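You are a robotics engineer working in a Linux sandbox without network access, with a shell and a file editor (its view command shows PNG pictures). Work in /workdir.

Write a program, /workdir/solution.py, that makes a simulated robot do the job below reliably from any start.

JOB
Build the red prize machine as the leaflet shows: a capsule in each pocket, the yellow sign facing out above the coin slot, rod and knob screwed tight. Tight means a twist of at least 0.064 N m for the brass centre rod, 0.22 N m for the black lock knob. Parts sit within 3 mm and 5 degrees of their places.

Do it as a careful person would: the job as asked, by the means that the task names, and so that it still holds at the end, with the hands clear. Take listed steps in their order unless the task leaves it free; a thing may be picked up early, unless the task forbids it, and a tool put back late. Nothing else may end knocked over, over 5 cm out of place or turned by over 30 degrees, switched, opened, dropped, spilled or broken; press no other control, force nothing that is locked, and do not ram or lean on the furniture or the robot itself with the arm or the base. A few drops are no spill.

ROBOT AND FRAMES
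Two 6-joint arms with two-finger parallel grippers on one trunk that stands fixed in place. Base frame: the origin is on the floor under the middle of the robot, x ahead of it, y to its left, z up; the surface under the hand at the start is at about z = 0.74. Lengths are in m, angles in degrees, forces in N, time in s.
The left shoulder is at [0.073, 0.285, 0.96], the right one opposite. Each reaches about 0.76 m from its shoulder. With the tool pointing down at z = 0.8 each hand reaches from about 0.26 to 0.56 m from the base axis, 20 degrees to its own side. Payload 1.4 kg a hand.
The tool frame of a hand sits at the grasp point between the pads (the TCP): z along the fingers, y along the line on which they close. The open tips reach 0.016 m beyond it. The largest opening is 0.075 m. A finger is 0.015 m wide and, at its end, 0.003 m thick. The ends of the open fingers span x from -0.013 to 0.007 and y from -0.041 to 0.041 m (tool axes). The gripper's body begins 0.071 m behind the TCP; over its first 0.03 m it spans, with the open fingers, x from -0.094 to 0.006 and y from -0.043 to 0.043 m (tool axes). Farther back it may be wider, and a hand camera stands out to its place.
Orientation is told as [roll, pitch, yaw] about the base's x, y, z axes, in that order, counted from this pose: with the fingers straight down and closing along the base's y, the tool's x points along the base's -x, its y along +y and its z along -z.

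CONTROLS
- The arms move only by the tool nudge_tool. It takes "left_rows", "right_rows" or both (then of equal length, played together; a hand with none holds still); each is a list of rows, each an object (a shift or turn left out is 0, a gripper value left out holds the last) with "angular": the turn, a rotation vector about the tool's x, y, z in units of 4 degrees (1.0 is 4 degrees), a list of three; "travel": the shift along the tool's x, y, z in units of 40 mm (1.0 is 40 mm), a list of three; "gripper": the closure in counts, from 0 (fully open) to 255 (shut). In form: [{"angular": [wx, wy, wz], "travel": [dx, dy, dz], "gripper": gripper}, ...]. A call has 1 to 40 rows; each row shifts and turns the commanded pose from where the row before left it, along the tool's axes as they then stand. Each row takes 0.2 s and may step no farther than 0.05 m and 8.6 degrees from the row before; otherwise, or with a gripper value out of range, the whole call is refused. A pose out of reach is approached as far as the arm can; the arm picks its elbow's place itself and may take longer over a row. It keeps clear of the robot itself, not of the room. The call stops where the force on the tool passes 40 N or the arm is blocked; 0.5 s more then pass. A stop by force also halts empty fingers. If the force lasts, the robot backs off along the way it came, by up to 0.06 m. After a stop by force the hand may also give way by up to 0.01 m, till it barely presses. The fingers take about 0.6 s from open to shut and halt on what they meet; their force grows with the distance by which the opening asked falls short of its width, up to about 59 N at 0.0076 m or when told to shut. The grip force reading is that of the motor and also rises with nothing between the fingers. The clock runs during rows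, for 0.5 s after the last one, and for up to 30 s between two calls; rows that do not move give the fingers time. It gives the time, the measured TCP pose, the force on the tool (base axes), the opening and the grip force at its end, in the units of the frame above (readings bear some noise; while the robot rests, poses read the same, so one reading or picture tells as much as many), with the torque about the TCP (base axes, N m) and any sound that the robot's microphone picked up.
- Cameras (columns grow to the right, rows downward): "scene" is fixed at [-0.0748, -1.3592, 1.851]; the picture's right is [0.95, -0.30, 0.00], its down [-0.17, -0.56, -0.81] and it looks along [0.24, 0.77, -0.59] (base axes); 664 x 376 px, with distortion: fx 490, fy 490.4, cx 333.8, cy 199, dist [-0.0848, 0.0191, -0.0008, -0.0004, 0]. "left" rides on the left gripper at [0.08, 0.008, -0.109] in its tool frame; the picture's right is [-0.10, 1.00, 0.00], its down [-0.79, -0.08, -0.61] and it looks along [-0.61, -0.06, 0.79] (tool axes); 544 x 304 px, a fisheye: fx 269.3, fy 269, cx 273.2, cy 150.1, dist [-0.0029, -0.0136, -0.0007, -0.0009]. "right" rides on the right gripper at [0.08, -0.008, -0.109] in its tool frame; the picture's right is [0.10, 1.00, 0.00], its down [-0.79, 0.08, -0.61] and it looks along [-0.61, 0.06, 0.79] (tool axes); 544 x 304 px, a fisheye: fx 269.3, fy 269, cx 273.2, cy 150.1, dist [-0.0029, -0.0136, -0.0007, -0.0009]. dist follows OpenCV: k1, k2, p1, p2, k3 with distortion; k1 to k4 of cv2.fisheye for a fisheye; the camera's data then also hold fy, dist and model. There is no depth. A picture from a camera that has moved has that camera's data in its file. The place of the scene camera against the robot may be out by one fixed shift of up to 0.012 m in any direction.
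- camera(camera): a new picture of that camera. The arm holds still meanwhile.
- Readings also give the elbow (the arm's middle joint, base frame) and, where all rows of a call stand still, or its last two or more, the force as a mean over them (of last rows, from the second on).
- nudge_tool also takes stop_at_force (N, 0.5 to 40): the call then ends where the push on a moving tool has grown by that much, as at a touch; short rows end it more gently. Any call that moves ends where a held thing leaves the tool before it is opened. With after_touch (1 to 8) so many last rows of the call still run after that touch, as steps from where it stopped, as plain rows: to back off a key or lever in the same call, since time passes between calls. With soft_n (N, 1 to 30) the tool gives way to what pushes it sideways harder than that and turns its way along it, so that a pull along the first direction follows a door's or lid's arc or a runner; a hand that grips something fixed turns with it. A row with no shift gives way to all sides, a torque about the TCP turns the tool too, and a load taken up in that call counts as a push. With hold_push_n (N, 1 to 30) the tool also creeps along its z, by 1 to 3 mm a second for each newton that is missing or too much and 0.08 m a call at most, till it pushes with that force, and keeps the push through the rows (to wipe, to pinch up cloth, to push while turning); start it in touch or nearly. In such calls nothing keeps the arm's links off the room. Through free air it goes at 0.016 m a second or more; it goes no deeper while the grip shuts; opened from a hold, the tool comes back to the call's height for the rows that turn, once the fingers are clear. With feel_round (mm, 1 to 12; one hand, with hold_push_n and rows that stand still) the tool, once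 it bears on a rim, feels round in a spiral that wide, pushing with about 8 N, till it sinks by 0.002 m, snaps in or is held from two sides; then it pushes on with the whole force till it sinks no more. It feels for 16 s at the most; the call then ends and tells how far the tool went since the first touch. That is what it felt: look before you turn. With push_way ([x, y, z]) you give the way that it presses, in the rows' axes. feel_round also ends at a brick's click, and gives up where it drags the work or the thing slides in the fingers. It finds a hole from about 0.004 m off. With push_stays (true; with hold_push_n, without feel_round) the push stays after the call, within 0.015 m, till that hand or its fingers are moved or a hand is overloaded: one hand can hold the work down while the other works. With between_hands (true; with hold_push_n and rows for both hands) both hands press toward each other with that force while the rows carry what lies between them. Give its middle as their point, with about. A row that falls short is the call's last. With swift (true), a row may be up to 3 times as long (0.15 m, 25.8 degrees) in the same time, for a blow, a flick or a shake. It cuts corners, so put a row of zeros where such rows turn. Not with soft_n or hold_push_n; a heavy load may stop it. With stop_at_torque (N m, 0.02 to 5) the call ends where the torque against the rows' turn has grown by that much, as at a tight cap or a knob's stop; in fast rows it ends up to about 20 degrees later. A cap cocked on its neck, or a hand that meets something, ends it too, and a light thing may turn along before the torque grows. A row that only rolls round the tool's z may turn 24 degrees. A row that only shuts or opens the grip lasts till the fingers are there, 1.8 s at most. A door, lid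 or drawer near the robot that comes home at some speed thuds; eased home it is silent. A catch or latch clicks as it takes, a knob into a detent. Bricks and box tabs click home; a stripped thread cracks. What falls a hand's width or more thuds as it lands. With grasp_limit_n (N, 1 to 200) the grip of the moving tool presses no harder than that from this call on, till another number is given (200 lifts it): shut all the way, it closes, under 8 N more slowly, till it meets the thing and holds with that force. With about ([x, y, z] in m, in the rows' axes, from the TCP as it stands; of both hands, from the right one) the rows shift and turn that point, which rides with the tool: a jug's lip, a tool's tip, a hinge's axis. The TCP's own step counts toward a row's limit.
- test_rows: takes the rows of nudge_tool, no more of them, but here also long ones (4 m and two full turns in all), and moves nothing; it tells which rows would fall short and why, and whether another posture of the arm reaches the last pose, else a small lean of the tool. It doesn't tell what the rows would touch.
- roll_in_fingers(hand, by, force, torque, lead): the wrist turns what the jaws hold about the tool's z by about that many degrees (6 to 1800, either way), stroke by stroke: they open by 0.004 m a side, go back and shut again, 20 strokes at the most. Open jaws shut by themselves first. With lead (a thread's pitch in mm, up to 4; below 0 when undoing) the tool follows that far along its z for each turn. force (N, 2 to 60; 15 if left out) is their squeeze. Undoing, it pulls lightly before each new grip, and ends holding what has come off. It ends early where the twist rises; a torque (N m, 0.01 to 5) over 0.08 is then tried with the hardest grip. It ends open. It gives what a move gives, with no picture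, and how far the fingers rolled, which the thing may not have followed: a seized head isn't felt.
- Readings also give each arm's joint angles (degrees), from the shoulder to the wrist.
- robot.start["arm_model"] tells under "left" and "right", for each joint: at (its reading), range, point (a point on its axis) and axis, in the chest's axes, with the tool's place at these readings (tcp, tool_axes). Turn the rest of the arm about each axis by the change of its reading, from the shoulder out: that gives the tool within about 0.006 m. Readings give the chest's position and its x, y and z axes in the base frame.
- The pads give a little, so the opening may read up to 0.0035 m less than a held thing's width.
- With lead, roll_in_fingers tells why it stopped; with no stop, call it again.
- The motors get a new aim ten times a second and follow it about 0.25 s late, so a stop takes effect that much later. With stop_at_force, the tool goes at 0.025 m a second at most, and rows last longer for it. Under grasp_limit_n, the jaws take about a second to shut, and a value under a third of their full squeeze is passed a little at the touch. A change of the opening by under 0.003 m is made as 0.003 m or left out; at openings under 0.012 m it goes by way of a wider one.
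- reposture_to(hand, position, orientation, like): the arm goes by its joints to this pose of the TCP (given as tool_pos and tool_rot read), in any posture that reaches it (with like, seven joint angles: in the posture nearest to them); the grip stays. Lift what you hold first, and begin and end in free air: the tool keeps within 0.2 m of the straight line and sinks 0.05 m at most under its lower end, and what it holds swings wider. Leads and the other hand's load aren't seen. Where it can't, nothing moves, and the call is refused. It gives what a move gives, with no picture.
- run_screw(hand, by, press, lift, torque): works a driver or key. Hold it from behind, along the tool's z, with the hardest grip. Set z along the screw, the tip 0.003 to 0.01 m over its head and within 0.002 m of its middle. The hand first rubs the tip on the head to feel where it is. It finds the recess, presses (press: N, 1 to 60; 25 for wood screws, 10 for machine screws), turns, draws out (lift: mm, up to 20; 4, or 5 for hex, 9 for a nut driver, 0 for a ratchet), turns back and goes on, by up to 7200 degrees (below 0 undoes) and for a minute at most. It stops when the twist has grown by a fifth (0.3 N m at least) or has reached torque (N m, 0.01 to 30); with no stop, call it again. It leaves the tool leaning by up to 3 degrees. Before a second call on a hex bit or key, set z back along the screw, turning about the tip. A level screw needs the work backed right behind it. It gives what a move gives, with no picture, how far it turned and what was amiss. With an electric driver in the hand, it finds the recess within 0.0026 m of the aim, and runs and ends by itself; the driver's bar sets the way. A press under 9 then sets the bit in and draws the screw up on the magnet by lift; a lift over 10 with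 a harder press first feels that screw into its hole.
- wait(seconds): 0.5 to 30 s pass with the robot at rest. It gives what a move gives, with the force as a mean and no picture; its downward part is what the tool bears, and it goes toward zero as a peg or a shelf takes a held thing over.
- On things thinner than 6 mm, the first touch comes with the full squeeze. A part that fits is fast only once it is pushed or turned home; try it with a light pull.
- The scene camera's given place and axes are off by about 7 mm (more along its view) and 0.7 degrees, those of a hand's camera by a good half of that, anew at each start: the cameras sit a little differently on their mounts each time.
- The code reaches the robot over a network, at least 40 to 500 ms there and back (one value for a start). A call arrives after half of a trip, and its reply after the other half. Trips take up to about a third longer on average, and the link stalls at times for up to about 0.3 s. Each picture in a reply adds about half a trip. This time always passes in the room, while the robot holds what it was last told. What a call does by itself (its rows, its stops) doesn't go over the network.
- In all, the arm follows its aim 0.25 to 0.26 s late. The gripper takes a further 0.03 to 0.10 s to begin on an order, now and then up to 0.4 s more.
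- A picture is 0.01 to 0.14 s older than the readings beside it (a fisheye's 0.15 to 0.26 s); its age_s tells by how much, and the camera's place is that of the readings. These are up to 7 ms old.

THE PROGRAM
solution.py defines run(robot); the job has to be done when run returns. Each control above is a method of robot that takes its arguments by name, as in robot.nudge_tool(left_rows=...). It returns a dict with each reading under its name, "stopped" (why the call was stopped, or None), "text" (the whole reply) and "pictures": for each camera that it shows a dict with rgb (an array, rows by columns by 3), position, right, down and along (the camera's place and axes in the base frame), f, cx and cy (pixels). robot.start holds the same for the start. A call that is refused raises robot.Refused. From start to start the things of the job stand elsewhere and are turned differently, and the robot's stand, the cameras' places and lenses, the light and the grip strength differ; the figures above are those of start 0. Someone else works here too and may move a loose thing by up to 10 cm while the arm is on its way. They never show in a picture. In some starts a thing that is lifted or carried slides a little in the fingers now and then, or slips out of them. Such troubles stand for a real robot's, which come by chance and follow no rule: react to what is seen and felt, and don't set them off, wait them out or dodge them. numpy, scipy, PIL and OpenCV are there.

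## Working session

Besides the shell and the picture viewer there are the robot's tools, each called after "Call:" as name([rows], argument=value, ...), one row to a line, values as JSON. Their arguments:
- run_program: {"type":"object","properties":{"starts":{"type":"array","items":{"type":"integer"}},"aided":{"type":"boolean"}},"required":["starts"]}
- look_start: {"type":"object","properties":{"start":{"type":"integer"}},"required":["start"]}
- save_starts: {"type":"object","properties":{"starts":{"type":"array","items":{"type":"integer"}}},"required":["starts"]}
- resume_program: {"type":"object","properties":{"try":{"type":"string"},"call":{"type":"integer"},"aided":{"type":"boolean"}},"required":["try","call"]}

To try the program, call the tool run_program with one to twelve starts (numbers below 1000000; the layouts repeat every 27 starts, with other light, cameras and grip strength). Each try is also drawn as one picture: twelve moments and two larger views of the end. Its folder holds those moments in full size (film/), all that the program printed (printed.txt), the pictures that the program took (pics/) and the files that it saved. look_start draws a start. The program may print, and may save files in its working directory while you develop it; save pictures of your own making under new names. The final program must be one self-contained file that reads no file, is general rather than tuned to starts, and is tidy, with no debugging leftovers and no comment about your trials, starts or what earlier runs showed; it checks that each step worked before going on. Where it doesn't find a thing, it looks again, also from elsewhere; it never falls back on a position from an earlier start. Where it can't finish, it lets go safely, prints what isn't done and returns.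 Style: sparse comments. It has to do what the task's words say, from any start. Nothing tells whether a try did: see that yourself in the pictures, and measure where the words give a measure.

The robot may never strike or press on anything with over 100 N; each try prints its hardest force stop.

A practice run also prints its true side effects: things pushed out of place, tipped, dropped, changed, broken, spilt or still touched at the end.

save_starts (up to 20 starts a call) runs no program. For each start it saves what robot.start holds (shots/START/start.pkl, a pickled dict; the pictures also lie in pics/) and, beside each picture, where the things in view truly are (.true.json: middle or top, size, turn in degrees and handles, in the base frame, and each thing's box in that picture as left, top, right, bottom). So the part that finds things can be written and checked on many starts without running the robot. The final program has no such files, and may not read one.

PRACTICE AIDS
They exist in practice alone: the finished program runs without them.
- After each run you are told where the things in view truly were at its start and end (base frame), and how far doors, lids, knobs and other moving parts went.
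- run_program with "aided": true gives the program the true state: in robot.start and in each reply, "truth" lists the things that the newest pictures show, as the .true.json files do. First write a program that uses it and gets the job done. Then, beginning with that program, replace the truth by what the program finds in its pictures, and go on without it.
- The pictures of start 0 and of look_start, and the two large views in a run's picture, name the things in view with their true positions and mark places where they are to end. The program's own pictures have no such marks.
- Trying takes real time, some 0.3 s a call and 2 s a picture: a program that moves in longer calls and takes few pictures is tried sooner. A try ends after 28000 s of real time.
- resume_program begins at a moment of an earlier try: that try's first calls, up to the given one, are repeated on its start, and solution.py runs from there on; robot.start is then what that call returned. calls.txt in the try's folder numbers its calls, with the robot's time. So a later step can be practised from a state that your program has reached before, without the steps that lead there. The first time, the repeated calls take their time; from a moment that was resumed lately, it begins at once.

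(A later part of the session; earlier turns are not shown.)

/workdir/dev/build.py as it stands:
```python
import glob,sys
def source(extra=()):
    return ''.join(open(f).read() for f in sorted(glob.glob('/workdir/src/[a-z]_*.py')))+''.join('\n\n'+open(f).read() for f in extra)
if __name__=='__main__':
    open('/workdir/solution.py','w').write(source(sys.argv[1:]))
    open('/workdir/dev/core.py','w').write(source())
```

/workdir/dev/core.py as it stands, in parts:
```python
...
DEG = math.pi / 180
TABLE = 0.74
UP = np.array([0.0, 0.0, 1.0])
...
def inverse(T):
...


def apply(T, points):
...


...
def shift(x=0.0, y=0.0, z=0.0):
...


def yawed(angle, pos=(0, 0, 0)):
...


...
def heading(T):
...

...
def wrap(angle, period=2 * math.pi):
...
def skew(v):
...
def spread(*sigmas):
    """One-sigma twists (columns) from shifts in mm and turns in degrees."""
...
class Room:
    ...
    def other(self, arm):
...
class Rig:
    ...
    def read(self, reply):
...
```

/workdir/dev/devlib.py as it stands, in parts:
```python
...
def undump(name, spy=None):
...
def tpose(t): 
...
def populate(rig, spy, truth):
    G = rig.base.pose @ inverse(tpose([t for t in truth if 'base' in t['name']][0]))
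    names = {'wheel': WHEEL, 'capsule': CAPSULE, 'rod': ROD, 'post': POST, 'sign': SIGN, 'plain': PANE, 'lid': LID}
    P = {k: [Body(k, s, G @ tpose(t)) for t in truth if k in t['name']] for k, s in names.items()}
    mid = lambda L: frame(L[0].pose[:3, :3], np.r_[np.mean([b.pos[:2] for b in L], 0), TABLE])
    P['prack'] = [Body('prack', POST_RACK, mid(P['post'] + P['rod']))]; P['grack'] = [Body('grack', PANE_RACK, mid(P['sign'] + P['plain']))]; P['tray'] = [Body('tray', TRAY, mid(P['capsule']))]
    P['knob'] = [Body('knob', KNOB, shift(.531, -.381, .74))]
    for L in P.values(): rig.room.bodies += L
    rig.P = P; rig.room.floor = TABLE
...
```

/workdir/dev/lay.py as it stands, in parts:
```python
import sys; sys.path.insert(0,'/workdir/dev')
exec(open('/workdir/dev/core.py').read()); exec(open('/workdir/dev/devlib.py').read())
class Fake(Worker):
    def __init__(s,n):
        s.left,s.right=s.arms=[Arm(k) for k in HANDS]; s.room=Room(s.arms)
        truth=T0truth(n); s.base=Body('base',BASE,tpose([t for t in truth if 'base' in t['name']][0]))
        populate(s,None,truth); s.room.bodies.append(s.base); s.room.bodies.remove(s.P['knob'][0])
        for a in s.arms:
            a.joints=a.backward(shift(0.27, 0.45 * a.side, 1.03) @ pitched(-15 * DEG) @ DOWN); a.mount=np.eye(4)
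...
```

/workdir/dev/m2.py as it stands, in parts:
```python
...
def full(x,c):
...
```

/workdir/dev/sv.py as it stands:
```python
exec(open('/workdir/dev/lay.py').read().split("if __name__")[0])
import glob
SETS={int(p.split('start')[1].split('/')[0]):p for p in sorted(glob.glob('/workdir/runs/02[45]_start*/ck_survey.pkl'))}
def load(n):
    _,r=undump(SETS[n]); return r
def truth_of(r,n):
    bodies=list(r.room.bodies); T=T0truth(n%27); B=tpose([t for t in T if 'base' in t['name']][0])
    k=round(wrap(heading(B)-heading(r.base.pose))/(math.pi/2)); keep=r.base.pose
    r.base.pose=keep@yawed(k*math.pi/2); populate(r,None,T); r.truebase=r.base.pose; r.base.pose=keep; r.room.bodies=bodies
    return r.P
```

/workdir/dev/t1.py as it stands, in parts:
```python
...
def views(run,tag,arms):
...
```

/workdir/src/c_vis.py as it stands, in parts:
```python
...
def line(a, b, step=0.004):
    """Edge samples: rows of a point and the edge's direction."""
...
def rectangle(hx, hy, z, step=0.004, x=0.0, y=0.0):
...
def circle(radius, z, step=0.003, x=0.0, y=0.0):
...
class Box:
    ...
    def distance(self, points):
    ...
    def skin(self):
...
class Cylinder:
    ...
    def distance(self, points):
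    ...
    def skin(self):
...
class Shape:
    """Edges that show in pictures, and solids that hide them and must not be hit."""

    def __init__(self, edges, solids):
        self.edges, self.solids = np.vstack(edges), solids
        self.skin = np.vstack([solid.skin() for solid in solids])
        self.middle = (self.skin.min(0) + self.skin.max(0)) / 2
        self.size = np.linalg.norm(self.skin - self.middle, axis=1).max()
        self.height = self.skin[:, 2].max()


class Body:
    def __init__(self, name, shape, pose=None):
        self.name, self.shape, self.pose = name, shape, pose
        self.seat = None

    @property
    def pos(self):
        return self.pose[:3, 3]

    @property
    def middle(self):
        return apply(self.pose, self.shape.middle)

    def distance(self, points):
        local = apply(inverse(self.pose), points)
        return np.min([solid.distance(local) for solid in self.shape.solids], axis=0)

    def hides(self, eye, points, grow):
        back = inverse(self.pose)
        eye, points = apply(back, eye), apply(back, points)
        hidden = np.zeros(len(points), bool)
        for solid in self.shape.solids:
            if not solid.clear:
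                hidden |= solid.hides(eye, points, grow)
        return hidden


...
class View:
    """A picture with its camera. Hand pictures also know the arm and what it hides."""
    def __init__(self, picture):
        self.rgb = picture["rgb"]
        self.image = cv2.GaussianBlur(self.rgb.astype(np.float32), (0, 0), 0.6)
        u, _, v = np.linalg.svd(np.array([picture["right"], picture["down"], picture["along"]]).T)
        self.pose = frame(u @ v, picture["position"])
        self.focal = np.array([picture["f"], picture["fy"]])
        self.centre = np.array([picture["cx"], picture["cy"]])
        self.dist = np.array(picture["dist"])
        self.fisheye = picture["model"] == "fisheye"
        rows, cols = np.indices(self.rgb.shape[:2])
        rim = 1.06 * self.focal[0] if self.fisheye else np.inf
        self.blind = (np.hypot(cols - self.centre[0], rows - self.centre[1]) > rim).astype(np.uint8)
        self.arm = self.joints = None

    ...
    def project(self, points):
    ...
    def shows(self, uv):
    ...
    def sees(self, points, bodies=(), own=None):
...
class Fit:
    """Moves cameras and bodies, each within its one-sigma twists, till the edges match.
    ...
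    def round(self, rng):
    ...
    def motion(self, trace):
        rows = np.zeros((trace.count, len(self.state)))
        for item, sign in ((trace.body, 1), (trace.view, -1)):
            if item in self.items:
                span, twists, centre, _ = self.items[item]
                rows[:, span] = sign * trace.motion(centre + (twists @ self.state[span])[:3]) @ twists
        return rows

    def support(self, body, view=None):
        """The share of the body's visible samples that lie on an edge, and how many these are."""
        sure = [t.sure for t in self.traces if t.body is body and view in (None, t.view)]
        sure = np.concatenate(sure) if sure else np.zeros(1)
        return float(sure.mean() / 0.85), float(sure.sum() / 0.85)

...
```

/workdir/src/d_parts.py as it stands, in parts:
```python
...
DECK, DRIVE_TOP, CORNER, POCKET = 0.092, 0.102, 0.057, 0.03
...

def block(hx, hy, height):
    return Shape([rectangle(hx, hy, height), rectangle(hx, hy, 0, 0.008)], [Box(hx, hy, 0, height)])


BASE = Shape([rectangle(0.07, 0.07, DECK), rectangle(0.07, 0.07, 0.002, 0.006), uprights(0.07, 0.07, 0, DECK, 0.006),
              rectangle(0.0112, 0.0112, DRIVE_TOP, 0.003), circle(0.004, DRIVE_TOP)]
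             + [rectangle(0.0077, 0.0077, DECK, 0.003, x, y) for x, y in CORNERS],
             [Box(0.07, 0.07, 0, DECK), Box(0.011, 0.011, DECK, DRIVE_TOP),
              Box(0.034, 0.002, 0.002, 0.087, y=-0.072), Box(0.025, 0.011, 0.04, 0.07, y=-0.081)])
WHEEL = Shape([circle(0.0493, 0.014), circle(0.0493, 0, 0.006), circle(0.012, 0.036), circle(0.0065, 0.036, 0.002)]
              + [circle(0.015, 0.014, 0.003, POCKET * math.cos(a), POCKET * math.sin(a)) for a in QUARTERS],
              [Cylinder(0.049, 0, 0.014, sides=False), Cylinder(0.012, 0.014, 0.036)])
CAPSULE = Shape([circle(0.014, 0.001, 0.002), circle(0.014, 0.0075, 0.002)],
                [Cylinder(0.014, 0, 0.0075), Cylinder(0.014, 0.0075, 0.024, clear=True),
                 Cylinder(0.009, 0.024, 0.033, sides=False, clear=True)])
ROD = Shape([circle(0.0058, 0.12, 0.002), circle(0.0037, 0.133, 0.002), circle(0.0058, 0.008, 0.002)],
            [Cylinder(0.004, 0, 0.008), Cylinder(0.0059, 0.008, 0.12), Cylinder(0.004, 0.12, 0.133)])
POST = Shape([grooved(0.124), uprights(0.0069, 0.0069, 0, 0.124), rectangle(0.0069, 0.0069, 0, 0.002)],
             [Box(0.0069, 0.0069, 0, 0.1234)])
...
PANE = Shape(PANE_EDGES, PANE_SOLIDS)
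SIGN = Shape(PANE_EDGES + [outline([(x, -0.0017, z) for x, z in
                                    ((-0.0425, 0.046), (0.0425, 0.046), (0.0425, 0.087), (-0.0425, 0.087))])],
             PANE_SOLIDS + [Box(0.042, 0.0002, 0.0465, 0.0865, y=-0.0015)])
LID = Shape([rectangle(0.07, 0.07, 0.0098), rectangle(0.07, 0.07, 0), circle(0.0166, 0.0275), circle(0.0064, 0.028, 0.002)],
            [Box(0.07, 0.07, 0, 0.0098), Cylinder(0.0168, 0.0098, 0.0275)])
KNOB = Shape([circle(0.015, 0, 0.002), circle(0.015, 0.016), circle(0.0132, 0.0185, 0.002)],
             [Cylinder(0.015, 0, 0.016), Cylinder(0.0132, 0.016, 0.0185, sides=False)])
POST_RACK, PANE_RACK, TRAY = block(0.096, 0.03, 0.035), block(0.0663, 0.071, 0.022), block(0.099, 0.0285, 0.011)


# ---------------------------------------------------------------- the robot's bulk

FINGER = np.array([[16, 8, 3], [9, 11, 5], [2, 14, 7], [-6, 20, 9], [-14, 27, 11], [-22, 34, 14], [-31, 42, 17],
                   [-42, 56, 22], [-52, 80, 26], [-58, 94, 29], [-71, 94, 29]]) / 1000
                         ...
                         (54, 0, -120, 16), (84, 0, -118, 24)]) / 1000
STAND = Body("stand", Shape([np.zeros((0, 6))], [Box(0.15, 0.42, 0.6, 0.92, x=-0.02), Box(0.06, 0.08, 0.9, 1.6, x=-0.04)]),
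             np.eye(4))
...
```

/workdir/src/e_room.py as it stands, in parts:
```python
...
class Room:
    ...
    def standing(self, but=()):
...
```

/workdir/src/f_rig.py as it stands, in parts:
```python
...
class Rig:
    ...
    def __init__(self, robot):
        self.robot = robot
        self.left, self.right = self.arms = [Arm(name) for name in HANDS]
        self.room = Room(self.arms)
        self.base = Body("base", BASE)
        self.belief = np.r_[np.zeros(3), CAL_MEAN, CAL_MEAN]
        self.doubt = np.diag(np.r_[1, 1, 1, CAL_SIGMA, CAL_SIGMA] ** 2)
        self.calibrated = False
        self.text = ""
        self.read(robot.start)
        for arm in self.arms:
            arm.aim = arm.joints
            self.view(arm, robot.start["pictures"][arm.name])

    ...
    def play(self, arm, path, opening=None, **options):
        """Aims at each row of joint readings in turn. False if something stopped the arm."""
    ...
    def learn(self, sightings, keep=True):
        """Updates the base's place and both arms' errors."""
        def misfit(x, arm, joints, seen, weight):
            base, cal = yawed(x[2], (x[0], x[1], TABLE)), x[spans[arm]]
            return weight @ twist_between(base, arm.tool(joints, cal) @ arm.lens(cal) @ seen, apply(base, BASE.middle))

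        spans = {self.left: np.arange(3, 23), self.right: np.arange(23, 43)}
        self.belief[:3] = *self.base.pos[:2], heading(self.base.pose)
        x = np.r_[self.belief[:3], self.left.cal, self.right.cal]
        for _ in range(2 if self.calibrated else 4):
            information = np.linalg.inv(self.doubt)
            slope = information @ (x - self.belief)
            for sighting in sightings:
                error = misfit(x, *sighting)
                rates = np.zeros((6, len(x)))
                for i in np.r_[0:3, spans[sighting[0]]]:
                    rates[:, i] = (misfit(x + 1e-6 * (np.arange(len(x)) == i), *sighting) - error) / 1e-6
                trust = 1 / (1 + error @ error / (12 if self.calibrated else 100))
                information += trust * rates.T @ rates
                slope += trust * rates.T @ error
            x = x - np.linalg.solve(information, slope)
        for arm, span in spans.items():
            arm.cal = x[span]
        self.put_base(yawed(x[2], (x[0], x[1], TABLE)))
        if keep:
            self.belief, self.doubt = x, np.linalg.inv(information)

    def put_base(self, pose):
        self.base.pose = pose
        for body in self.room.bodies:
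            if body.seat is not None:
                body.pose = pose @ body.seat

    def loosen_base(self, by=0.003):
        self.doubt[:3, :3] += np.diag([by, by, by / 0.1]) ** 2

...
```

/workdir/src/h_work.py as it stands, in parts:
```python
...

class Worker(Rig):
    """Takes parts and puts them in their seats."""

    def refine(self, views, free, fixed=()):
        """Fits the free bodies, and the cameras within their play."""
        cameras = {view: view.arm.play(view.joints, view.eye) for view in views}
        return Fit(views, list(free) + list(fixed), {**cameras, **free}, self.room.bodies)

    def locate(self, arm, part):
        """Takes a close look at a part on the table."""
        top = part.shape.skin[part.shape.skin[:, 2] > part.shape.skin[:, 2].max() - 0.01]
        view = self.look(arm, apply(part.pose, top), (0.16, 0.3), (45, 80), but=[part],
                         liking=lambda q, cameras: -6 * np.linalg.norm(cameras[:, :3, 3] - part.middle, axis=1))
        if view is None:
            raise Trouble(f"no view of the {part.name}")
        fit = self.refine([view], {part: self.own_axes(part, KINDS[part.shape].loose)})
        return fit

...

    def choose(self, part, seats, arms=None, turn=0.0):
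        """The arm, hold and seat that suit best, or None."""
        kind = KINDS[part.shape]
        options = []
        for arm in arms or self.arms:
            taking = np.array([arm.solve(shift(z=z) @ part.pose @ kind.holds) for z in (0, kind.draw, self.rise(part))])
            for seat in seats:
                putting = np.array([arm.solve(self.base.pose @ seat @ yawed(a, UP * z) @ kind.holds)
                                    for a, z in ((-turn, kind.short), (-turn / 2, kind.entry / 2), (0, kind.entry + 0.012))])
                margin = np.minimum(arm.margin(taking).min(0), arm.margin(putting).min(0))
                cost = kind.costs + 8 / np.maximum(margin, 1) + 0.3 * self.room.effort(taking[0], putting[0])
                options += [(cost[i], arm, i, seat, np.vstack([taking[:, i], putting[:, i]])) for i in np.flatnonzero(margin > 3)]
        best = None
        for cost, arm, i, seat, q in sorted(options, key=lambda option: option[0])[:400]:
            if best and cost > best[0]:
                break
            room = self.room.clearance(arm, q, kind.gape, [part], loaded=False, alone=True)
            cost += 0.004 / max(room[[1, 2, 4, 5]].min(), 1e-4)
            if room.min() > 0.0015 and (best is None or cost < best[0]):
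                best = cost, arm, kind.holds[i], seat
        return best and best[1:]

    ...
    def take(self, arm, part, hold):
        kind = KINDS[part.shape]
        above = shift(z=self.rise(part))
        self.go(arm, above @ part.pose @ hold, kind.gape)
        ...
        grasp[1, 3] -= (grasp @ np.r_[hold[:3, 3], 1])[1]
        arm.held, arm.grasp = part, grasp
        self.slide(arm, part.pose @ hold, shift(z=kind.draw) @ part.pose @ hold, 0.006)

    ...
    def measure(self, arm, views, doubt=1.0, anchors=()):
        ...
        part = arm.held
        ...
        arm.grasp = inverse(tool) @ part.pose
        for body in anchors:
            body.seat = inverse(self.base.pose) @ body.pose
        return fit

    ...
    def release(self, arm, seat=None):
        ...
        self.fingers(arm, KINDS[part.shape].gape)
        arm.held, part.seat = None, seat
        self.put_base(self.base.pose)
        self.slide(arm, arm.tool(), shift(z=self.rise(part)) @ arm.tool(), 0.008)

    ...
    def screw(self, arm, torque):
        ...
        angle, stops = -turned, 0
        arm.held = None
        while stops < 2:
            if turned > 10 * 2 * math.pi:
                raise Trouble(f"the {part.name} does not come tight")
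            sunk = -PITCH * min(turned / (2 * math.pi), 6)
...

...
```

View /tmp/a.png

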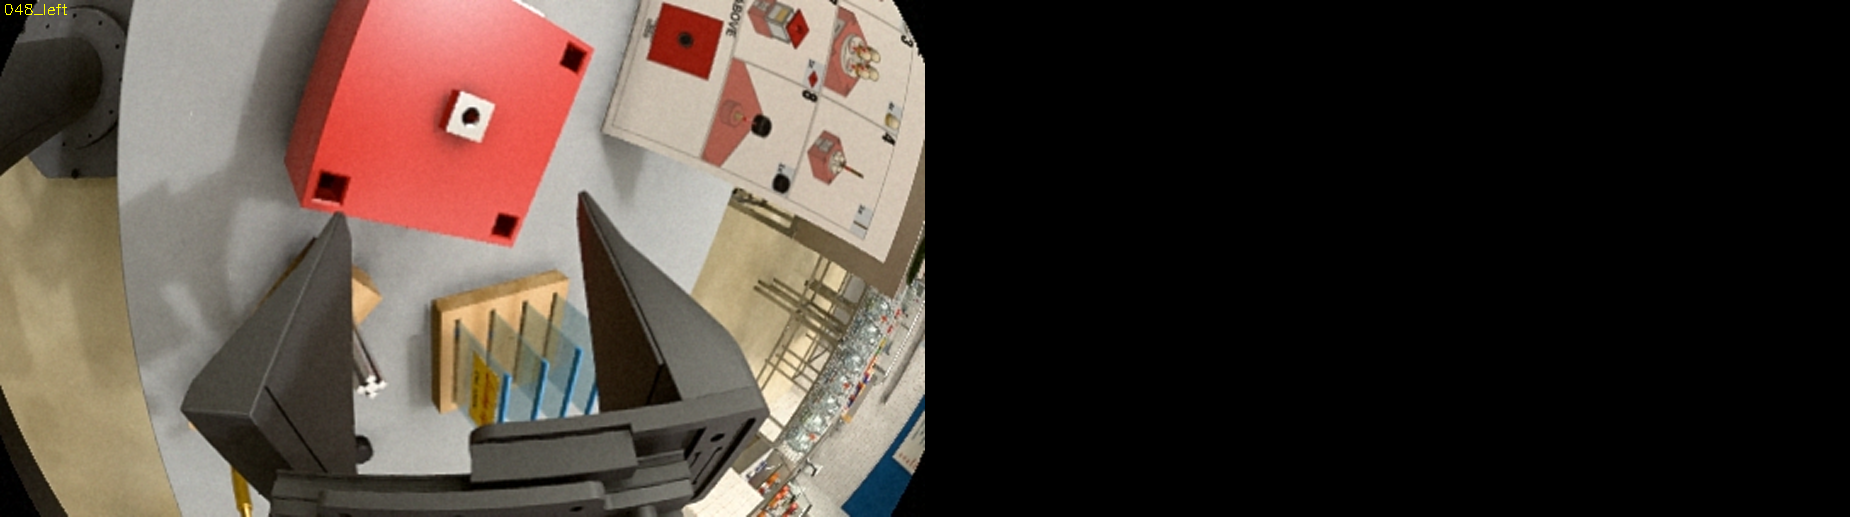

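```bash
cd /workdir && export OPENBLAS_NUM_THREADS=1 && ls runs/025_start42/pics | grep png | tr '\n' ' ' && cat > src/c_wfind.py <<'E'


# ---------------------------------------------------------------- searching pictures

GREY, SHADOW, WHITE, DARK, BLACK, RED, WOOD, YELLOW, GOLD, BLUE = range(10)
PALETTE = np.array([(1, 1, 1), (0.68, 0.68, 0.68), (1.38, 1.36, 1.33), (0.42, 0.42, 0.4), (0.17, 0.17, 0.17),
                    (1.35, 0.52, 0.47), (1.03, 0.83, 0.58), (1.42, 1.17, 0.68), (0.76, 0.54, 0.08), (0.27, 0.52, 0.68)])


def redness(rgb):
    r, g, b = np.moveaxis(rgb, -1, 0)
    return np.clip(((r - np.maximum(g, b)) / (r + 25) - 0.22) / 0.15, 0, 1) * (g - b < 0.45 * (r - b))


def table_grid(step, x=(0.18, 0.86), y=(-0.62, 0.62)):
    xs, ys = np.meshgrid(np.arange(*x, step), np.arange(*y, step), indexing="ij")
    return np.stack([xs, ys, np.full(xs.shape, TABLE)], -1)


def hues(view):
    """Each pixel's share in each colour of the palette, judged against the table's grey."""
    def tones(rgb):
        total = rgb.sum(-1) + 0.3
        return np.stack([0.8 * np.log(total), 6 * (rgb[..., 0] - rgb[..., 1]) / total,
                         6 * (rgb[..., 1] - rgb[..., 2]) / total], -1).astype(np.float32)

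    if view.hues is None:
        uv = view.project(table_grid(0.015, (0.36, 0.68), (-0.48, 0.48)).reshape(1, -1, 3))
        plain = view.colours(uv)[view.shows(uv)]
        plain = plain[np.ptp(plain, axis=1) < 0.25 * plain.max(1)]
        grey = np.percentile(plain, 60, axis=0) if len(plain) > 20 else np.full(3, 165.0)
        known = tones(PALETTE)
        nearness = (tones(view.image / grey) @ known.T - (known ** 2).sum(1) / 2) / 0.12 ** 2
        shares = np.exp(nearness - nearness.max(-1, keepdims=True))
        view.hues = (255 * shares / shares.sum(-1, keepdims=True)).astype(np.uint8)
    return view.hues


def red_boxes(view, half, height, spots):
    """Poses, best first, at which a box on one of the spots fills a red patch of the picture."""
    red = np.where(view.blind, 0.4, redness(view.image)).astype(np.float32)
    tops = view.project(spots + UP * height)
    spots = spots[view.shows(tops) & (view.colours(tops[None], cv2.blur(red, (15, 15)))[0] > 0.5)]
    corners = np.array(list(itertools.product((-half, 0, half), (-half, 0, half), (0, height))))
    scored = []
    for spot, angle in itertools.product(spots, np.arange(0, 90, 6) * DEG):
        pose = yawed(angle, spot)
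        uv = view.project(apply(pose, corners))
        low = np.maximum(uv.min(0).astype(int), 0)
        patch = red[low[1]:int(uv[:, 1].max()) + 1:2, low[0]:int(uv[:, 0].max()) + 1:2]
        mask = cv2.fillConvexPoly(np.zeros(patch.shape, np.uint8), cv2.convexHull(((uv - low) * 4).astype(np.int32)), 1, shift=3)
        scored.append((float((patch[mask > 0] - 0.4).sum()), pose))
    best = []
    for score, pose in sorted(scored, key=lambda entry: -entry[0]):
        if score > 50 and all(np.linalg.norm(pose[:3, 3] - other[:3, 3]) > 0.08 for other in best):
            best.append(pose)
    return best


class Pattern:
    """How a thing looks from above: groups of level points that have, or lack, some colours."""
    STEP = 0.003

    def __init__(self, period, *groups):
        self.angles = np.arange(0, period, 3) * DEG
        self.groups = [(colours, weight, np.array(points)[:, :3]) for colours, weight, points in groups]

    def search(self, views, count=4, **area):
        """The best scores over the table, each with its pose."""
        grid = table_grid(self.STEP, **area)
        rows, cols = grid.shape[:2]
        pad, maps = 45, {}
        for colours, _, points in self.groups:
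            if (colours, points[0, 2]) not in maps:
                maps[colours, points[0, 2]] = np.pad(self.level(views, grid + UP * points[0, 2], colours), pad)
        best, turn = np.zeros((2, rows, cols), np.float32)
        for angle in self.angles:
            score = np.zeros_like(best)
            for colours, weight, points in self.groups:
                cells = (apply(yawed(angle), points)[:, :2] / self.STEP).round().astype(int) + pad
                level = maps[colours, points[0, 2]]
                score += sum(level[i:i + rows, j:j + cols] for i, j in cells) * (weight / len(cells))
            turn[score > best] = angle
            best = np.maximum(best, score)
        found = []
        for _ in range(count):
            cell = np.unravel_index(best.argmax(), best.shape)
            found.append((float(best[cell]), yawed(float(turn[cell]), grid[cell])))
            best[np.linalg.norm(grid - grid[cell], axis=-1) < 0.025] = 0
        return found

    @staticmethod
    def level(views, points, colours):
        """How much of these colours the views show at the points, near and steep views counting most."""
        total, weights = 0.0, 0.5
        for view in views:
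            uv, rays = view.project(points), view.eye - points
            squares = (rays ** 2).sum(-1)
            weight = view.shows(uv) * np.maximum(rays[..., 2] / np.sqrt(squares) - 0.3, 0) / squares ** 2 / 4
            total = total + weight * view.colours(uv, hues(view)[..., list(colours)].sum(-1, dtype=np.float32) / 255)
            weights = weights + weight
        return (total / weights).astype(np.float32)
E
sed -i 's/        self.arm = self.joints = None/        self.arm = self.joints = self.hues = None/' src/c_vis.py
cat >> src/d_parts.py <<'E'

WARM = (WOOD, YELLOW)
SLOTS = {POST_RACK: [(POST, shift(x, 0, 0.005)) for x in (-0.072, -0.036, 0, 0.036)] + [(ROD, shift(0.072, 0, 0.005))],
         PANE_RACK: [(SIGN, shift(0, -0.054, 0.005))] + [(PANE, shift(0, y, 0.005)) for y in (-0.018, 0.018, 0.054)],
         TRAY: [(CAPSULE, shift(x, 0, 0.004)) for x in (-0.0705, -0.0235, 0.0235, 0.0705)]}


def spots(radius, z, places):
    return np.vstack([circle(radius, z, 0.008, x, y) for x, y in places])


def bars(z, ys):
    return np.vstack([line((-0.055, y, z), (0.055, y, z), 0.018) for y in ys])


CAPSULE_ROW = [(x, 0) for x in (-0.0705, -0.0235, 0.0235, 0.0705)]
PATTERNS = {
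    LID: Pattern(90, ((RED,), 1, rectangle(0.064, 0.064, 0.01, 0.016)), ((RED,), -1, rectangle(0.08, 0.08, 0.01, 0.02))),
    WHEEL: Pattern(90, ((WHITE,), 0.6, circle(0.046, 0.014, 0.014)), ((WHITE,), -0.6, circle(0.057, 0.014, 0.018)),
                   ((DARK, BLACK), 0.5, spots(0.009, 0.014, [(POCKET, 0), (0, POCKET), (-POCKET, 0), (0, -POCKET)])),
                   ((DARK, BLACK), -0.5, circle(0.046, 0.014, 0.014))),
    KNOB: Pattern(1, ((BLACK,), 1, circle(0.008, 0.014, 0.005)), ((BLACK, DARK, WHITE), -1, circle(0.026, 0.014, 0.012))),
    TRAY: Pattern(180, (WARM, 1, spots(0.006, 0.018, CAPSULE_ROW)), (WARM, -0.6, rectangle(0.1, 0.025, 0.018, 0.02)),
                  (WARM, -0.4, spots(0.002, 0.018, [(-0.047, 0), (0, 0), (0.047, 0)]))),
    POST_RACK: Pattern(360, (WARM, 0.8, rectangle(0.09, 0.024, 0.035, 0.014)), (WARM, -0.8, rectangle(0.107, 0.041, 0.035, 0.018)),
                       ((GOLD,), 0.2, [(0.072, 0, 0.115)]), ((GOLD,), 0.2, [(0.072, 0, 0.07)])),
    PANE_RACK: Pattern(360, ((BLUE,), 0.7, bars(0.102, (-0.054, -0.018, 0.018, 0.054))), ((BLUE,), -0.4, bars(0.102, (-0.036, 0, 0.036))),
                       (WARM, 0.5, rectangle(0.06, 0.065, 0.022, 0.02)), (WARM, -0.5, rectangle(0.077, 0.082, 0.022, 0.022)),
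                       ((GOLD,), 0.3, line((-0.045, -0.055, 0.072), (0.045, -0.055, 0.072), 0.018))),
}
E
python3 dev/build.py; cat > dev/g2.py <<'E'
exec(open('/workdir/dev/sv.py').read())
View.hues=None
for n in SETS:
    r=load(n); P=truth_of(r,n); t=time.time(); out=[]
    for k,sh,per in (('lid',LID,90),('wheel',WHEEL,90),('knob',KNOB,1),('tray',TRAY,180),('prack',POST_RACK,360),('grack',PANE_RACK,360)):
        f=PATTERNS[sh].search(r.seen); T=P[k][0].pose; s,p=f[0]
        s2=[a for a,b in f if np.linalg.norm(b[:3,3]-p[:3,3])>.06]+[0]
        out.append('%s %.2f/%.2f (%.0f,%.0f,%.0f)'%(k,s,s2[0],*((p-T*(k!='knob'))[:2,3]*1e3),wrap(heading(p)-heading(T),per*DEG)/DEG))
    print(n,*out,'%.0fs'%(time.time()-t))
E
python3 dev/g2.py
```

```text
000_left.png 000_right.png 000_scene.png 004_right.png 006_right.png 009_right.png 012_right.png 014_right.png 017_right.png 020_right.png 023_right.png 026_right.png 030_left.png 033_left.png 037_left.png 040_left.png 043_left.png 046_left.png 048_left.png 051_left.png 053_left.png 056_left.png 058_left.png 062_right.png 064_right.png 066_right.png 12 lid 0.72/0.59 (-5,-4,1) wheel 0.91/0.00 (-1,1,4) knob 0.66/0.48 (456,-518,0) tray 0.73/0.43 (5,7,-3) prack 0.99/0.58 (-3,1,0) grack 1.21/0.00 (-0,3,-2) 6s
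21 lid 0.86/0.43 (-4,-0,4) wheel 0.79/0.00 (0,1,1) knob 0.75/0.29 (492,-401,0) tray 0.79/0.43 (5,6,1) prack 1.03/0.60 (-2,-1,-2) grack 1.21/0.00 (2,2,1) 6s
5 lid 0.83/0.51 (-3,1,1) wheel 0.84/0.00 (-1,0,0) knob 0.81/0.27 (327,-224,0) tray 0.86/0.42 (2,3,2) prack 1.03/0.00 (1,-7,-1) grack 1.18/0.00 (0,10,1) 5s
29 lid 0.89/0.45 (-4,0,-2) wheel 0.65/0.00 (1,3,-1) knob 0.66/0.28 (561,-377,0) tray 0.78/0.41 (5,1,0) prack 1.12/0.00 (-4,4,-2) grack 1.18/0.00 (-2,6,0) 5s
35 lid 0.79/0.52 (-6,-0,1) wheel 0.86/0.00 (-1,1,-2) knob 0.73/0.45 (366,7,0) tray 0.89/0.44 (3,2,2) prack 0.99/0.00 (-1,-1,-1) grack 1.15/0.00 (-2,4,-1) 5s
37 lid 0.89/0.44 (-8,2,2) wheel 0.71/0.00 (-1,-0,1) knob 0.65/0.48 (222,-113,0) tray 0.90/0.46 (4,4,-0) prack 1.03/0.59 (2,-2,-1) grack 1.20/0.00 (1,-5,-0) 4s
38 lid 0.83/0.44 (-2,-5,2) wheel 0.76/0.00 (-1,0,8) knob 0.49/0.29 (489,-368,0) tray 0.77/0.51 (3,1,-1) prack 0.95/0.56 (1,-4,-2) grack 1.13/0.00 (4,0,-2) 5s
40 lid 0.81/0.47 (-4,-5,3) wheel 0.71/0.00 (-2,1,0) knob 0.48/0.32 (327,-278,0) tray 0.92/0.46 (4,2,1) prack 1.09/0.00 (-3,-2,0) grack 1.12/0.00 (-3,11,1) 4s
42 lid 0.67/0.39 (-6,-1,3) wheel 0.64/0.00 (-2,3,-6) knob 0.42/0.28 (477,-284,0) tray 0.73/0.42 (3,2,-1) prack 1.05/0.60 (-1,1,1) grack 1.10/0.00 (4,-3,-0) 5s
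44 lid 0.78/0.46 (-5,1,-1) wheel 0.76/0.00 (1,-0,-4) knob 0.28/0.22 (423,-236,0) tray 0.89/0.46 (7,3,-0) prack 0.90/0.55 (-6,4,-0) grack 1.21/0.00 (-1,0,-0) 4s
49 lid 0.77/0.42 (-6,4,-5) wheel 0.68/0.20 (-1,2,1) knob 0.65/0.43 (417,-479,0) tray 0.96/0.49 (-1,2,-2) prack 0.99/0.60 (2,-6,-1) grack 1.27/0.00 (1,-3,0) 5s
53 lid 0.81/0.48 (-5,-1,-0) wheel 0.78/0.00 (-1,2,-1) knob 0.62/0.46 (345,-239,0) tray 0.89/0.48 (5,5,-0) prack 1.01/0.00 (-8,6,-2) grack 1.23/0.00 (-0,1,-0) 4s
```

```bash
cd /workdir && export OPENBLAS_NUM_THREADS=1 && python3 - <<'E'
s=open('src/c_vis.py').read()
s=s.replace('''class Body:
    def __init__(self, name, shape, pose=None):
        self.name, self.shape, self.pose = name, shape, pose
        self.seat = None

''','''class Body:
    """A thing on the table, or one that rides in a holder; seat is its pose there."""

    def __init__(self, shape, seat=None, holder=None):
        self.name, self.shape, self.seat, self.holder = shape.name, shape, seat, holder

    @property
    def pose(self):
        return self.holder.pose @ self.seat if self.holder else self.seat

    @pose.setter
    def pose(self, pose):
        self.seat = inverse(self.holder.pose) @ pose if self.holder else pose

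''')
s=s.replace('''    def __init__(self, edges, solids):
        self.edges, self.solids = np.vstack(edges), solids''','''    def __init__(self, name, edges, solids):
        self.name, self.edges, self.solids = name, np.vstack(edges), solids''')
s=s.replace("((trace.body, 1), (trace.view, -1))","((trace.body, 1), (trace.body.holder, 1), (trace.view, -1))")
s=s.replace('''        sure = [t.sure for t in self.traces if t.body is body and view in (None, t.view)]''','''        sure = [t.sure for t in self.traces if body in (t.body, t.body.holder) and view in (None, t.view)]''')
open('src/c_vis.py','w').write(s)
s=open('src/d_parts.py').read()
for k,n in dict(BASE='base',WHEEL='wheel',CAPSULE='capsule',ROD='rod',POST='post',PANE='pane',SIGN='sign pane',LID='lid',KNOB='knob').items():
    s=s.replace('\n%s = Shape('%k,'\n%s = Shape("%s", '%(k,n))
s=s.replace('def block(hx','def block(name, hx').replace('return Shape([rectangle(hx','return Shape(name, [rectangle(hx')
s=s.replace("POST_RACK, PANE_RACK, TRAY = block(0.096, 0.03, 0.035), block(0.0663, 0.071, 0.022), block(0.099, 0.0285, 0.011)",
'''POST_RACK = block("post rack", 0.096, 0.03, 0.035)
PANE_RACK = block("pane rack", 0.0663, 0.071, 0.022)
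TRAY = block("capsule tray", 0.099, 0.0285, 0.011)''')
s=s.replace('''((BLACK,), 1, circle(0.008, 0.014, 0.005)), ((BLACK, DARK, WHITE), -1, circle(0.026, 0.014, 0.012))''','''((BLACK,), 0.5, circle(0.01, 0.014, 0.005)), ((BLACK, DARK), 0.5, circle(0.01, 0.014, 0.005)),
                  ((BLACK, DARK), -1, circle(0.026, 0.014, 0.012))''')
open('src/d_parts.py','w').write(s)
s=open('src/e_room.py').read()
s=s.replace('''Body("stand", Shape([np''','''Body(Shape("stand", [np''')
open('src/e_room.py','w').write(s)
s=open('src/f_rig.py').read()
s=s.replace('Body("base", BASE)','Body(BASE)')
a=s.index("    def put_base("); b=s.index("    def loosen_base(")
s=s[:a]+s[b:]
s=s.replace("self.put_base(yawed(x[2], (x[0], x[1], TABLE)))","self.base.pose = yawed(x[2], (x[0], x[1], TABLE))")
open('src/f_rig.py','w').write(s)
s=open('src/h_work.py').read()
s=s.replace('''        for body in anchors:
            body.seat = inverse(self.base.pose) @ body.pose
''','')
s=s.replace('''        arm.held, part.seat = None, seat
        self.put_base(self.base.pose)
''','''        arm.held = None
        if seat is not None:
            part.holder, part.seat = self.base, seat
''')
s=s.replace("        arm.held, arm.grasp = part, grasp\n","        part.holder, part.seat = None, part.pose\n        arm.held, arm.grasp = part, grasp\n")
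a=s.index("    def refine("); b=s.index("    def locate(")
s=s[:a]+s[b:]
a=s.index("    @staticmethod\n    def own_axes("); b=s.index("    def choose(")
s=s[:a]+s[b:]
s=s.replace("class Worker(Rig)","class Worker(Finder)").replace("self.own_axes(","own_axes(")
open('src/h_work.py','w').write(s)
s=open('dev/devlib.py').read()
s=s.replace("Body(k, s, G @ tpose(t))","Body(s, G @ tpose(t))")
for k in ('prack','grack','tray','knob'): s=s.replace("Body('%s', "%k,"Body(")
open('dev/devlib.py','w').write(s)
s=open('dev/lay.py').read()
s=s.replace("Body('base',BASE,","Body(BASE,").replace("'sign':","'sign pane':")
open('dev/lay.py','w').write(s)
s=open('dev/sv.py').read()
s=s.replace("_,r=undump(SETS[n]); return r","_,r=undump(SETS[n]); r.base.holder=None; r.base.seat=r.base.__dict__.pop('pose'); return r")+"View.hues=None\n"
open('dev/sv.py','w').write(s)
E
cat > src/g_find.py <<'E'


# ---------------------------------------------------------------- finding things

def own_axes(body, twists):
    """Twists given in a body's axes about its origin, as twists in base axes about its middle."""
    shifts, turns = body.pose[:3, :3] @ twists[:3], body.pose[:3, :3] @ twists[3:]
    return np.vstack([shifts - skew(body.middle - body.pos) @ turns, turns])


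class Finder(Rig):
    """Finds the kit on the table, and finds a thing again when it has been moved."""

    def refine(self, views, free, fixed=()):
        """Fits the free bodies, and the cameras within their play."""
        cameras = {view: view.arm.play(view.joints, view.eye) for view in views}
        return Fit(views, list(free) + list(fixed), {**cameras, **free}, self.room.bodies)

    def riders(self, holder):
        return [body for body in self.room.bodies if body.holder is holder]

    def clearest(self, views, body, count=4):
        """The views that show the body best."""
        top = apply(body.pose, body.shape.skin[body.shape.skin[:, 2] > 0.3 * body.shape.height])
        others = [other for other in self.room.bodies if other is not body and other.holder is not body]
        merit = np.array([view.sees(top, others).mean() ** 2 * (view.eye - body.middle)[2]
                          / np.linalg.norm(view.eye - body.middle) ** 3 for view in views])
        return [views[i] for i in np.argsort(-merit)[:count] if merit[i] > 0.15 * merit.max()]

    def spot(self, thing, views, **area):
        """Searches the views for a thing that stands on the table. False if it is not seen."""
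        before, others = thing.pose, [b for b in self.room.standing() if b is not thing and b.holder is None]
        for score, pose in PATTERNS[thing.shape].search(views, **area):
            thing.pose = pose
            if score > 0.25 and all(other.distance(thing.middle) > 0.012 for other in others):
                some = self.clearest(views, thing)
                for doubt in (1.0, 0.4):
                    fit = self.refine(some, {thing: doubt * spread(6, 6, 0, 0, 0, 5)}, self.riders(thing))
                share, count = fit.support(thing)
                print('%s %.2f %.2f/%d' % (thing.name[:6], score, share, count), end=' ')
                if share > 0.55 and count > 30:
                    return True
        thing.pose = before
        return False
E
python3 dev/build.py; cat > dev/g3.py <<'E'
exec(open('/workdir/dev/sv.py').read())
for n in SETS:
    r=load(n); P=truth_of(r,n); t=time.time(); print(n,end=' ')
    for k,sh,per in (('lid',LID,90),('wheel',WHEEL,90),('tray',TRAY,180),('prack',POST_RACK,360),('grack',PANE_RACK,360),('knob',KNOB,1)):
        b=Body(sh,shift(z=-5)); r.room.bodies+=[b]+[Body(s,seat,b) for s,seat in SLOTS.get(sh,())]
        ok=r.spot(b,r.seen); T=P[k][0].pose; p=b.pose
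        print('(%.0f,%.0f,%.0f)'%(*((p-T*(k!='knob'))[:2,3]*1e3),wrap(heading(p)-heading(T),per*DEG)/DEG) if ok else 'NONE',end=' ')
    print('%.0fs'%(time.time()-t))
E
python3 dev/g3.py
```

```text
Traceback (most recent call last):
  File "/workdir/dev/g3.py", line 1, in <module>
    exec(open('/workdir/dev/sv.py').read())
    ~~~~^^^^^^^^^^^^^^^^^^^^^^^^^^^^^^^^^^^
  File "<string>", line 1, in <module>
  File "<string>", line 2, in <module>
  File "<string>", line 749, in <module>
TypeError: Shape.__init__() missing 1 required positional argument: 'solids'
```

```bash
cd /workdir && export OPENBLAS_NUM_THREADS=1 && sed -n 745,750p dev/core.py | cut -c1-150; grep -n "Shape(" src/*.py | cut -c1-90
```

```text
                   [-42, 56, 22], [-52, 80, 26], [-58, 94, 29], [-71, 94, 29]]) / 1000
HAND_BALLS = np.array([(x, y, -86, 19) for x in (-80, -56, -32, -8) for y in (-28, 0, 28)]
                      + [(-44, 0, -120, 38), (-44, 0, -150, 38), (4, 0, -122, 16), (28, 0, -122, 16),
                         (54, 0, -120, 16), (84, 0, -118, 24)]) / 1000
STAND = Body("stand", Shape([np.zeros((0, 6))], [Box(0.15, 0.42, 0.6, 0.92, x=-0.02), Box(0.06, 0.08, 0.9, 1.6, x=-0.04)]),
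             np.eye(4))
src/d_parts.py:16:    return Shape(name, [rectangle(hx, hy, height), rectangle(hx, hy, 0, 
src/d_parts.py:19:BASE = Shape("base", [rectangle(0.07, 0.07, DECK), rectangle(0.07, 0.07,
src/d_parts.py:24:WHEEL = Shape("wheel", [circle(0.0493, 0.014), circle(0.0493, 0, 0.006),
src/d_parts.py:27:CAPSULE = Shape("capsule", [circle(0.014, 0.001, 0.002), circle(0.014, 0
src/d_parts.py:30:ROD = Shape("rod", [circle(0.0058, 0.12, 0.002), circle(0.0037, 0.133, 0
src/d_parts.py:32:POST = Shape("post", [grooved(0.124), uprights(0.0069, 0.0069, 0, 0.124)
src/d_parts.py:37:PANE = Shape("pane", PANE_EDGES, PANE_SOLIDS)
src/d_parts.py:38:SIGN = Shape("sign pane", PANE_EDGES + [outline([(x, -0.0017, z) for x, 
src/d_parts.py:41:LID = Shape("lid", [rectangle(0.07, 0.07, 0.0098), rectangle(0.07, 0.07,
src/d_parts.py:43:KNOB = Shape("knob", [circle(0.015, 0, 0.002), circle(0.015, 0.016), cir
src/d_parts.py:57:STAND = Body("stand", Shape([np.zeros((0, 6))], [Box(0.15, 0.42, 0.6, 0.
```

```bash
cd /workdir && export OPENBLAS_NUM_THREADS=1 && python3 - <<'E'
s=open('src/d_parts.py').read()
s=s.replace('Body("stand", Shape([np','Body(Shape("stand", [np')
a=s.index("\n\n# ---------------------------------------------------------------- the robot's bulk"); b=s.index("\nWARM = ")
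open('src/d_parts.py','w').write(s[:a]+s[b:]); open('src/d_robot.py','w').write(s[a:b])
E
python3 dev/build.py; python3 dev/g3.py
```

```text
12 lid 0.72 0.87/846 (0,3,0) wheel 0.92 0.92/1095 (0,0,0) capsul 0.73 0.85/1039 (2,0,0) post r 1.00 0.70/1514 (1,0,0) pane r 1.21 0.69/1035 (3,-1,-0) knob 0.66 0.65/161 (461,-519,0) 6s
21 lid 0.86 0.90/821 (-3,2,1) wheel 0.79 0.94/1133 (1,1,0) capsul 0.81 0.82/1179 (2,0,1) post r 1.03 0.74/1789 (-1,0,0) pane r 1.20 0.69/1198 (7,1,0) knob 0.77 0.81/252 (507,-406,-0) 6s
5 lid 0.83 0.96/833 (-2,2,1) wheel 0.84 0.95/1096 (-1,1,0) capsul 0.88 0.86/1299 (0,2,1) post r 1.03 0.81/1810 (1,-1,1) pane r 1.16 0.77/1879 (3,4,-0) knob 0.84 0.86/363 (330,-221,0) 6s
29 lid 0.89 0.91/649 (4,4,-0) wheel 0.66 0.90/967 (3,2,-0) capsul 0.74 0.75/1059 (6,2,-1) post r 1.11 0.70/1175 (-0,-2,1) pane r 1.17 0.72/1545 (5,2,-0) knob 0.77 0.82/287 (572,-380,-0) 5s
35 lid 0.79 0.92/882 (0,3,-0) wheel 0.87 0.96/1043 (0,-1,0) capsul 0.86 0.80/1156 (1,0,1) post r 0.99 0.72/1621 (2,-5,1) pane r 1.10 0.71/1234 (2,-3,-1) knob 0.86 0.86/355 (369,8,0) 6s
37 lid 0.89 0.92/911 (-0,2,1) wheel 0.74 0.94/1026 (-1,-1,1) capsul 0.91 0.85/1207 (-1,1,0) post r 1.04 0.67/1148 (-1,-3,1) pane r 1.20 0.66/1397 (7,-3,0) knob 0.66 0.82/349 (509,-159,-0) 6s
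38 lid 0.83 0.96/877 (-1,-0,0) wheel 0.76 0.98/981 (0,1,-0) capsul 0.77 0.87/1192 (-2,-2,-0) post r 0.95 0.83/1748 (0,-2,0) pane r 1.16 0.79/1220 (5,1,0) knob 0.76 0.89/376 (501,-372,0) 5s
40 lid 0.81 0.93/972 (-2,4,0) wheel 0.72 0.92/1031 (1,2,0) capsul 0.92 0.84/1229 (-1,2,0) post r 1.09 0.80/1688 (-1,1,-1) pane r 1.08 0.76/2053 (4,2,-1) knob 0.70 0.87/360 (330,-273,-0) 6s
42 lid 0.67 0.91/829 (-1,3,0) wheel 0.66 0.90/1025 (1,2,1) capsul 0.74 0.75/1021 (-2,2,0) post r 1.05 0.71/1707 (1,-1,-0) pane r 1.04 0.75/1874 (5,1,1) knob 0.71 0.82/306 (489,-282,-0) 6s
44 lid 0.78 0.94/976 (0,1,-0) wheel 0.77 0.96/1151 (3,2,-0) capsul 0.89 0.85/1272 (0,1,-0) post r 0.90 0.78/1760 (-1,-2,-0) pane r 1.20 0.80/2122 (3,0,-1) knob 0.47 0.88/374 (428,-230,0) 6s
49 lid 0.77 0.92/589 (-3,0,1) wheel 0.68 0.90/1019 (-1,0,-0) capsul 0.96 0.75/1128 (-0,-4,0) post r 0.99 0.82/1989 (1,-2,1) pane r 1.26 0.77/1790 (7,-4,1) knob 0.82 0.85/261 (424,-480,0) 6s
53 lid 0.81 0.95/963 (1,1,-0) wheel 0.78 0.95/1121 (0,1,-1) capsul 0.91 0.88/1272 (2,2,-0) post r 1.01 0.78/1004 (-2,-4,1) pane r 1.24 0.75/1754 (7,2,-0) knob 0.71 0.89/376 (345,-236,-0) 6s
```

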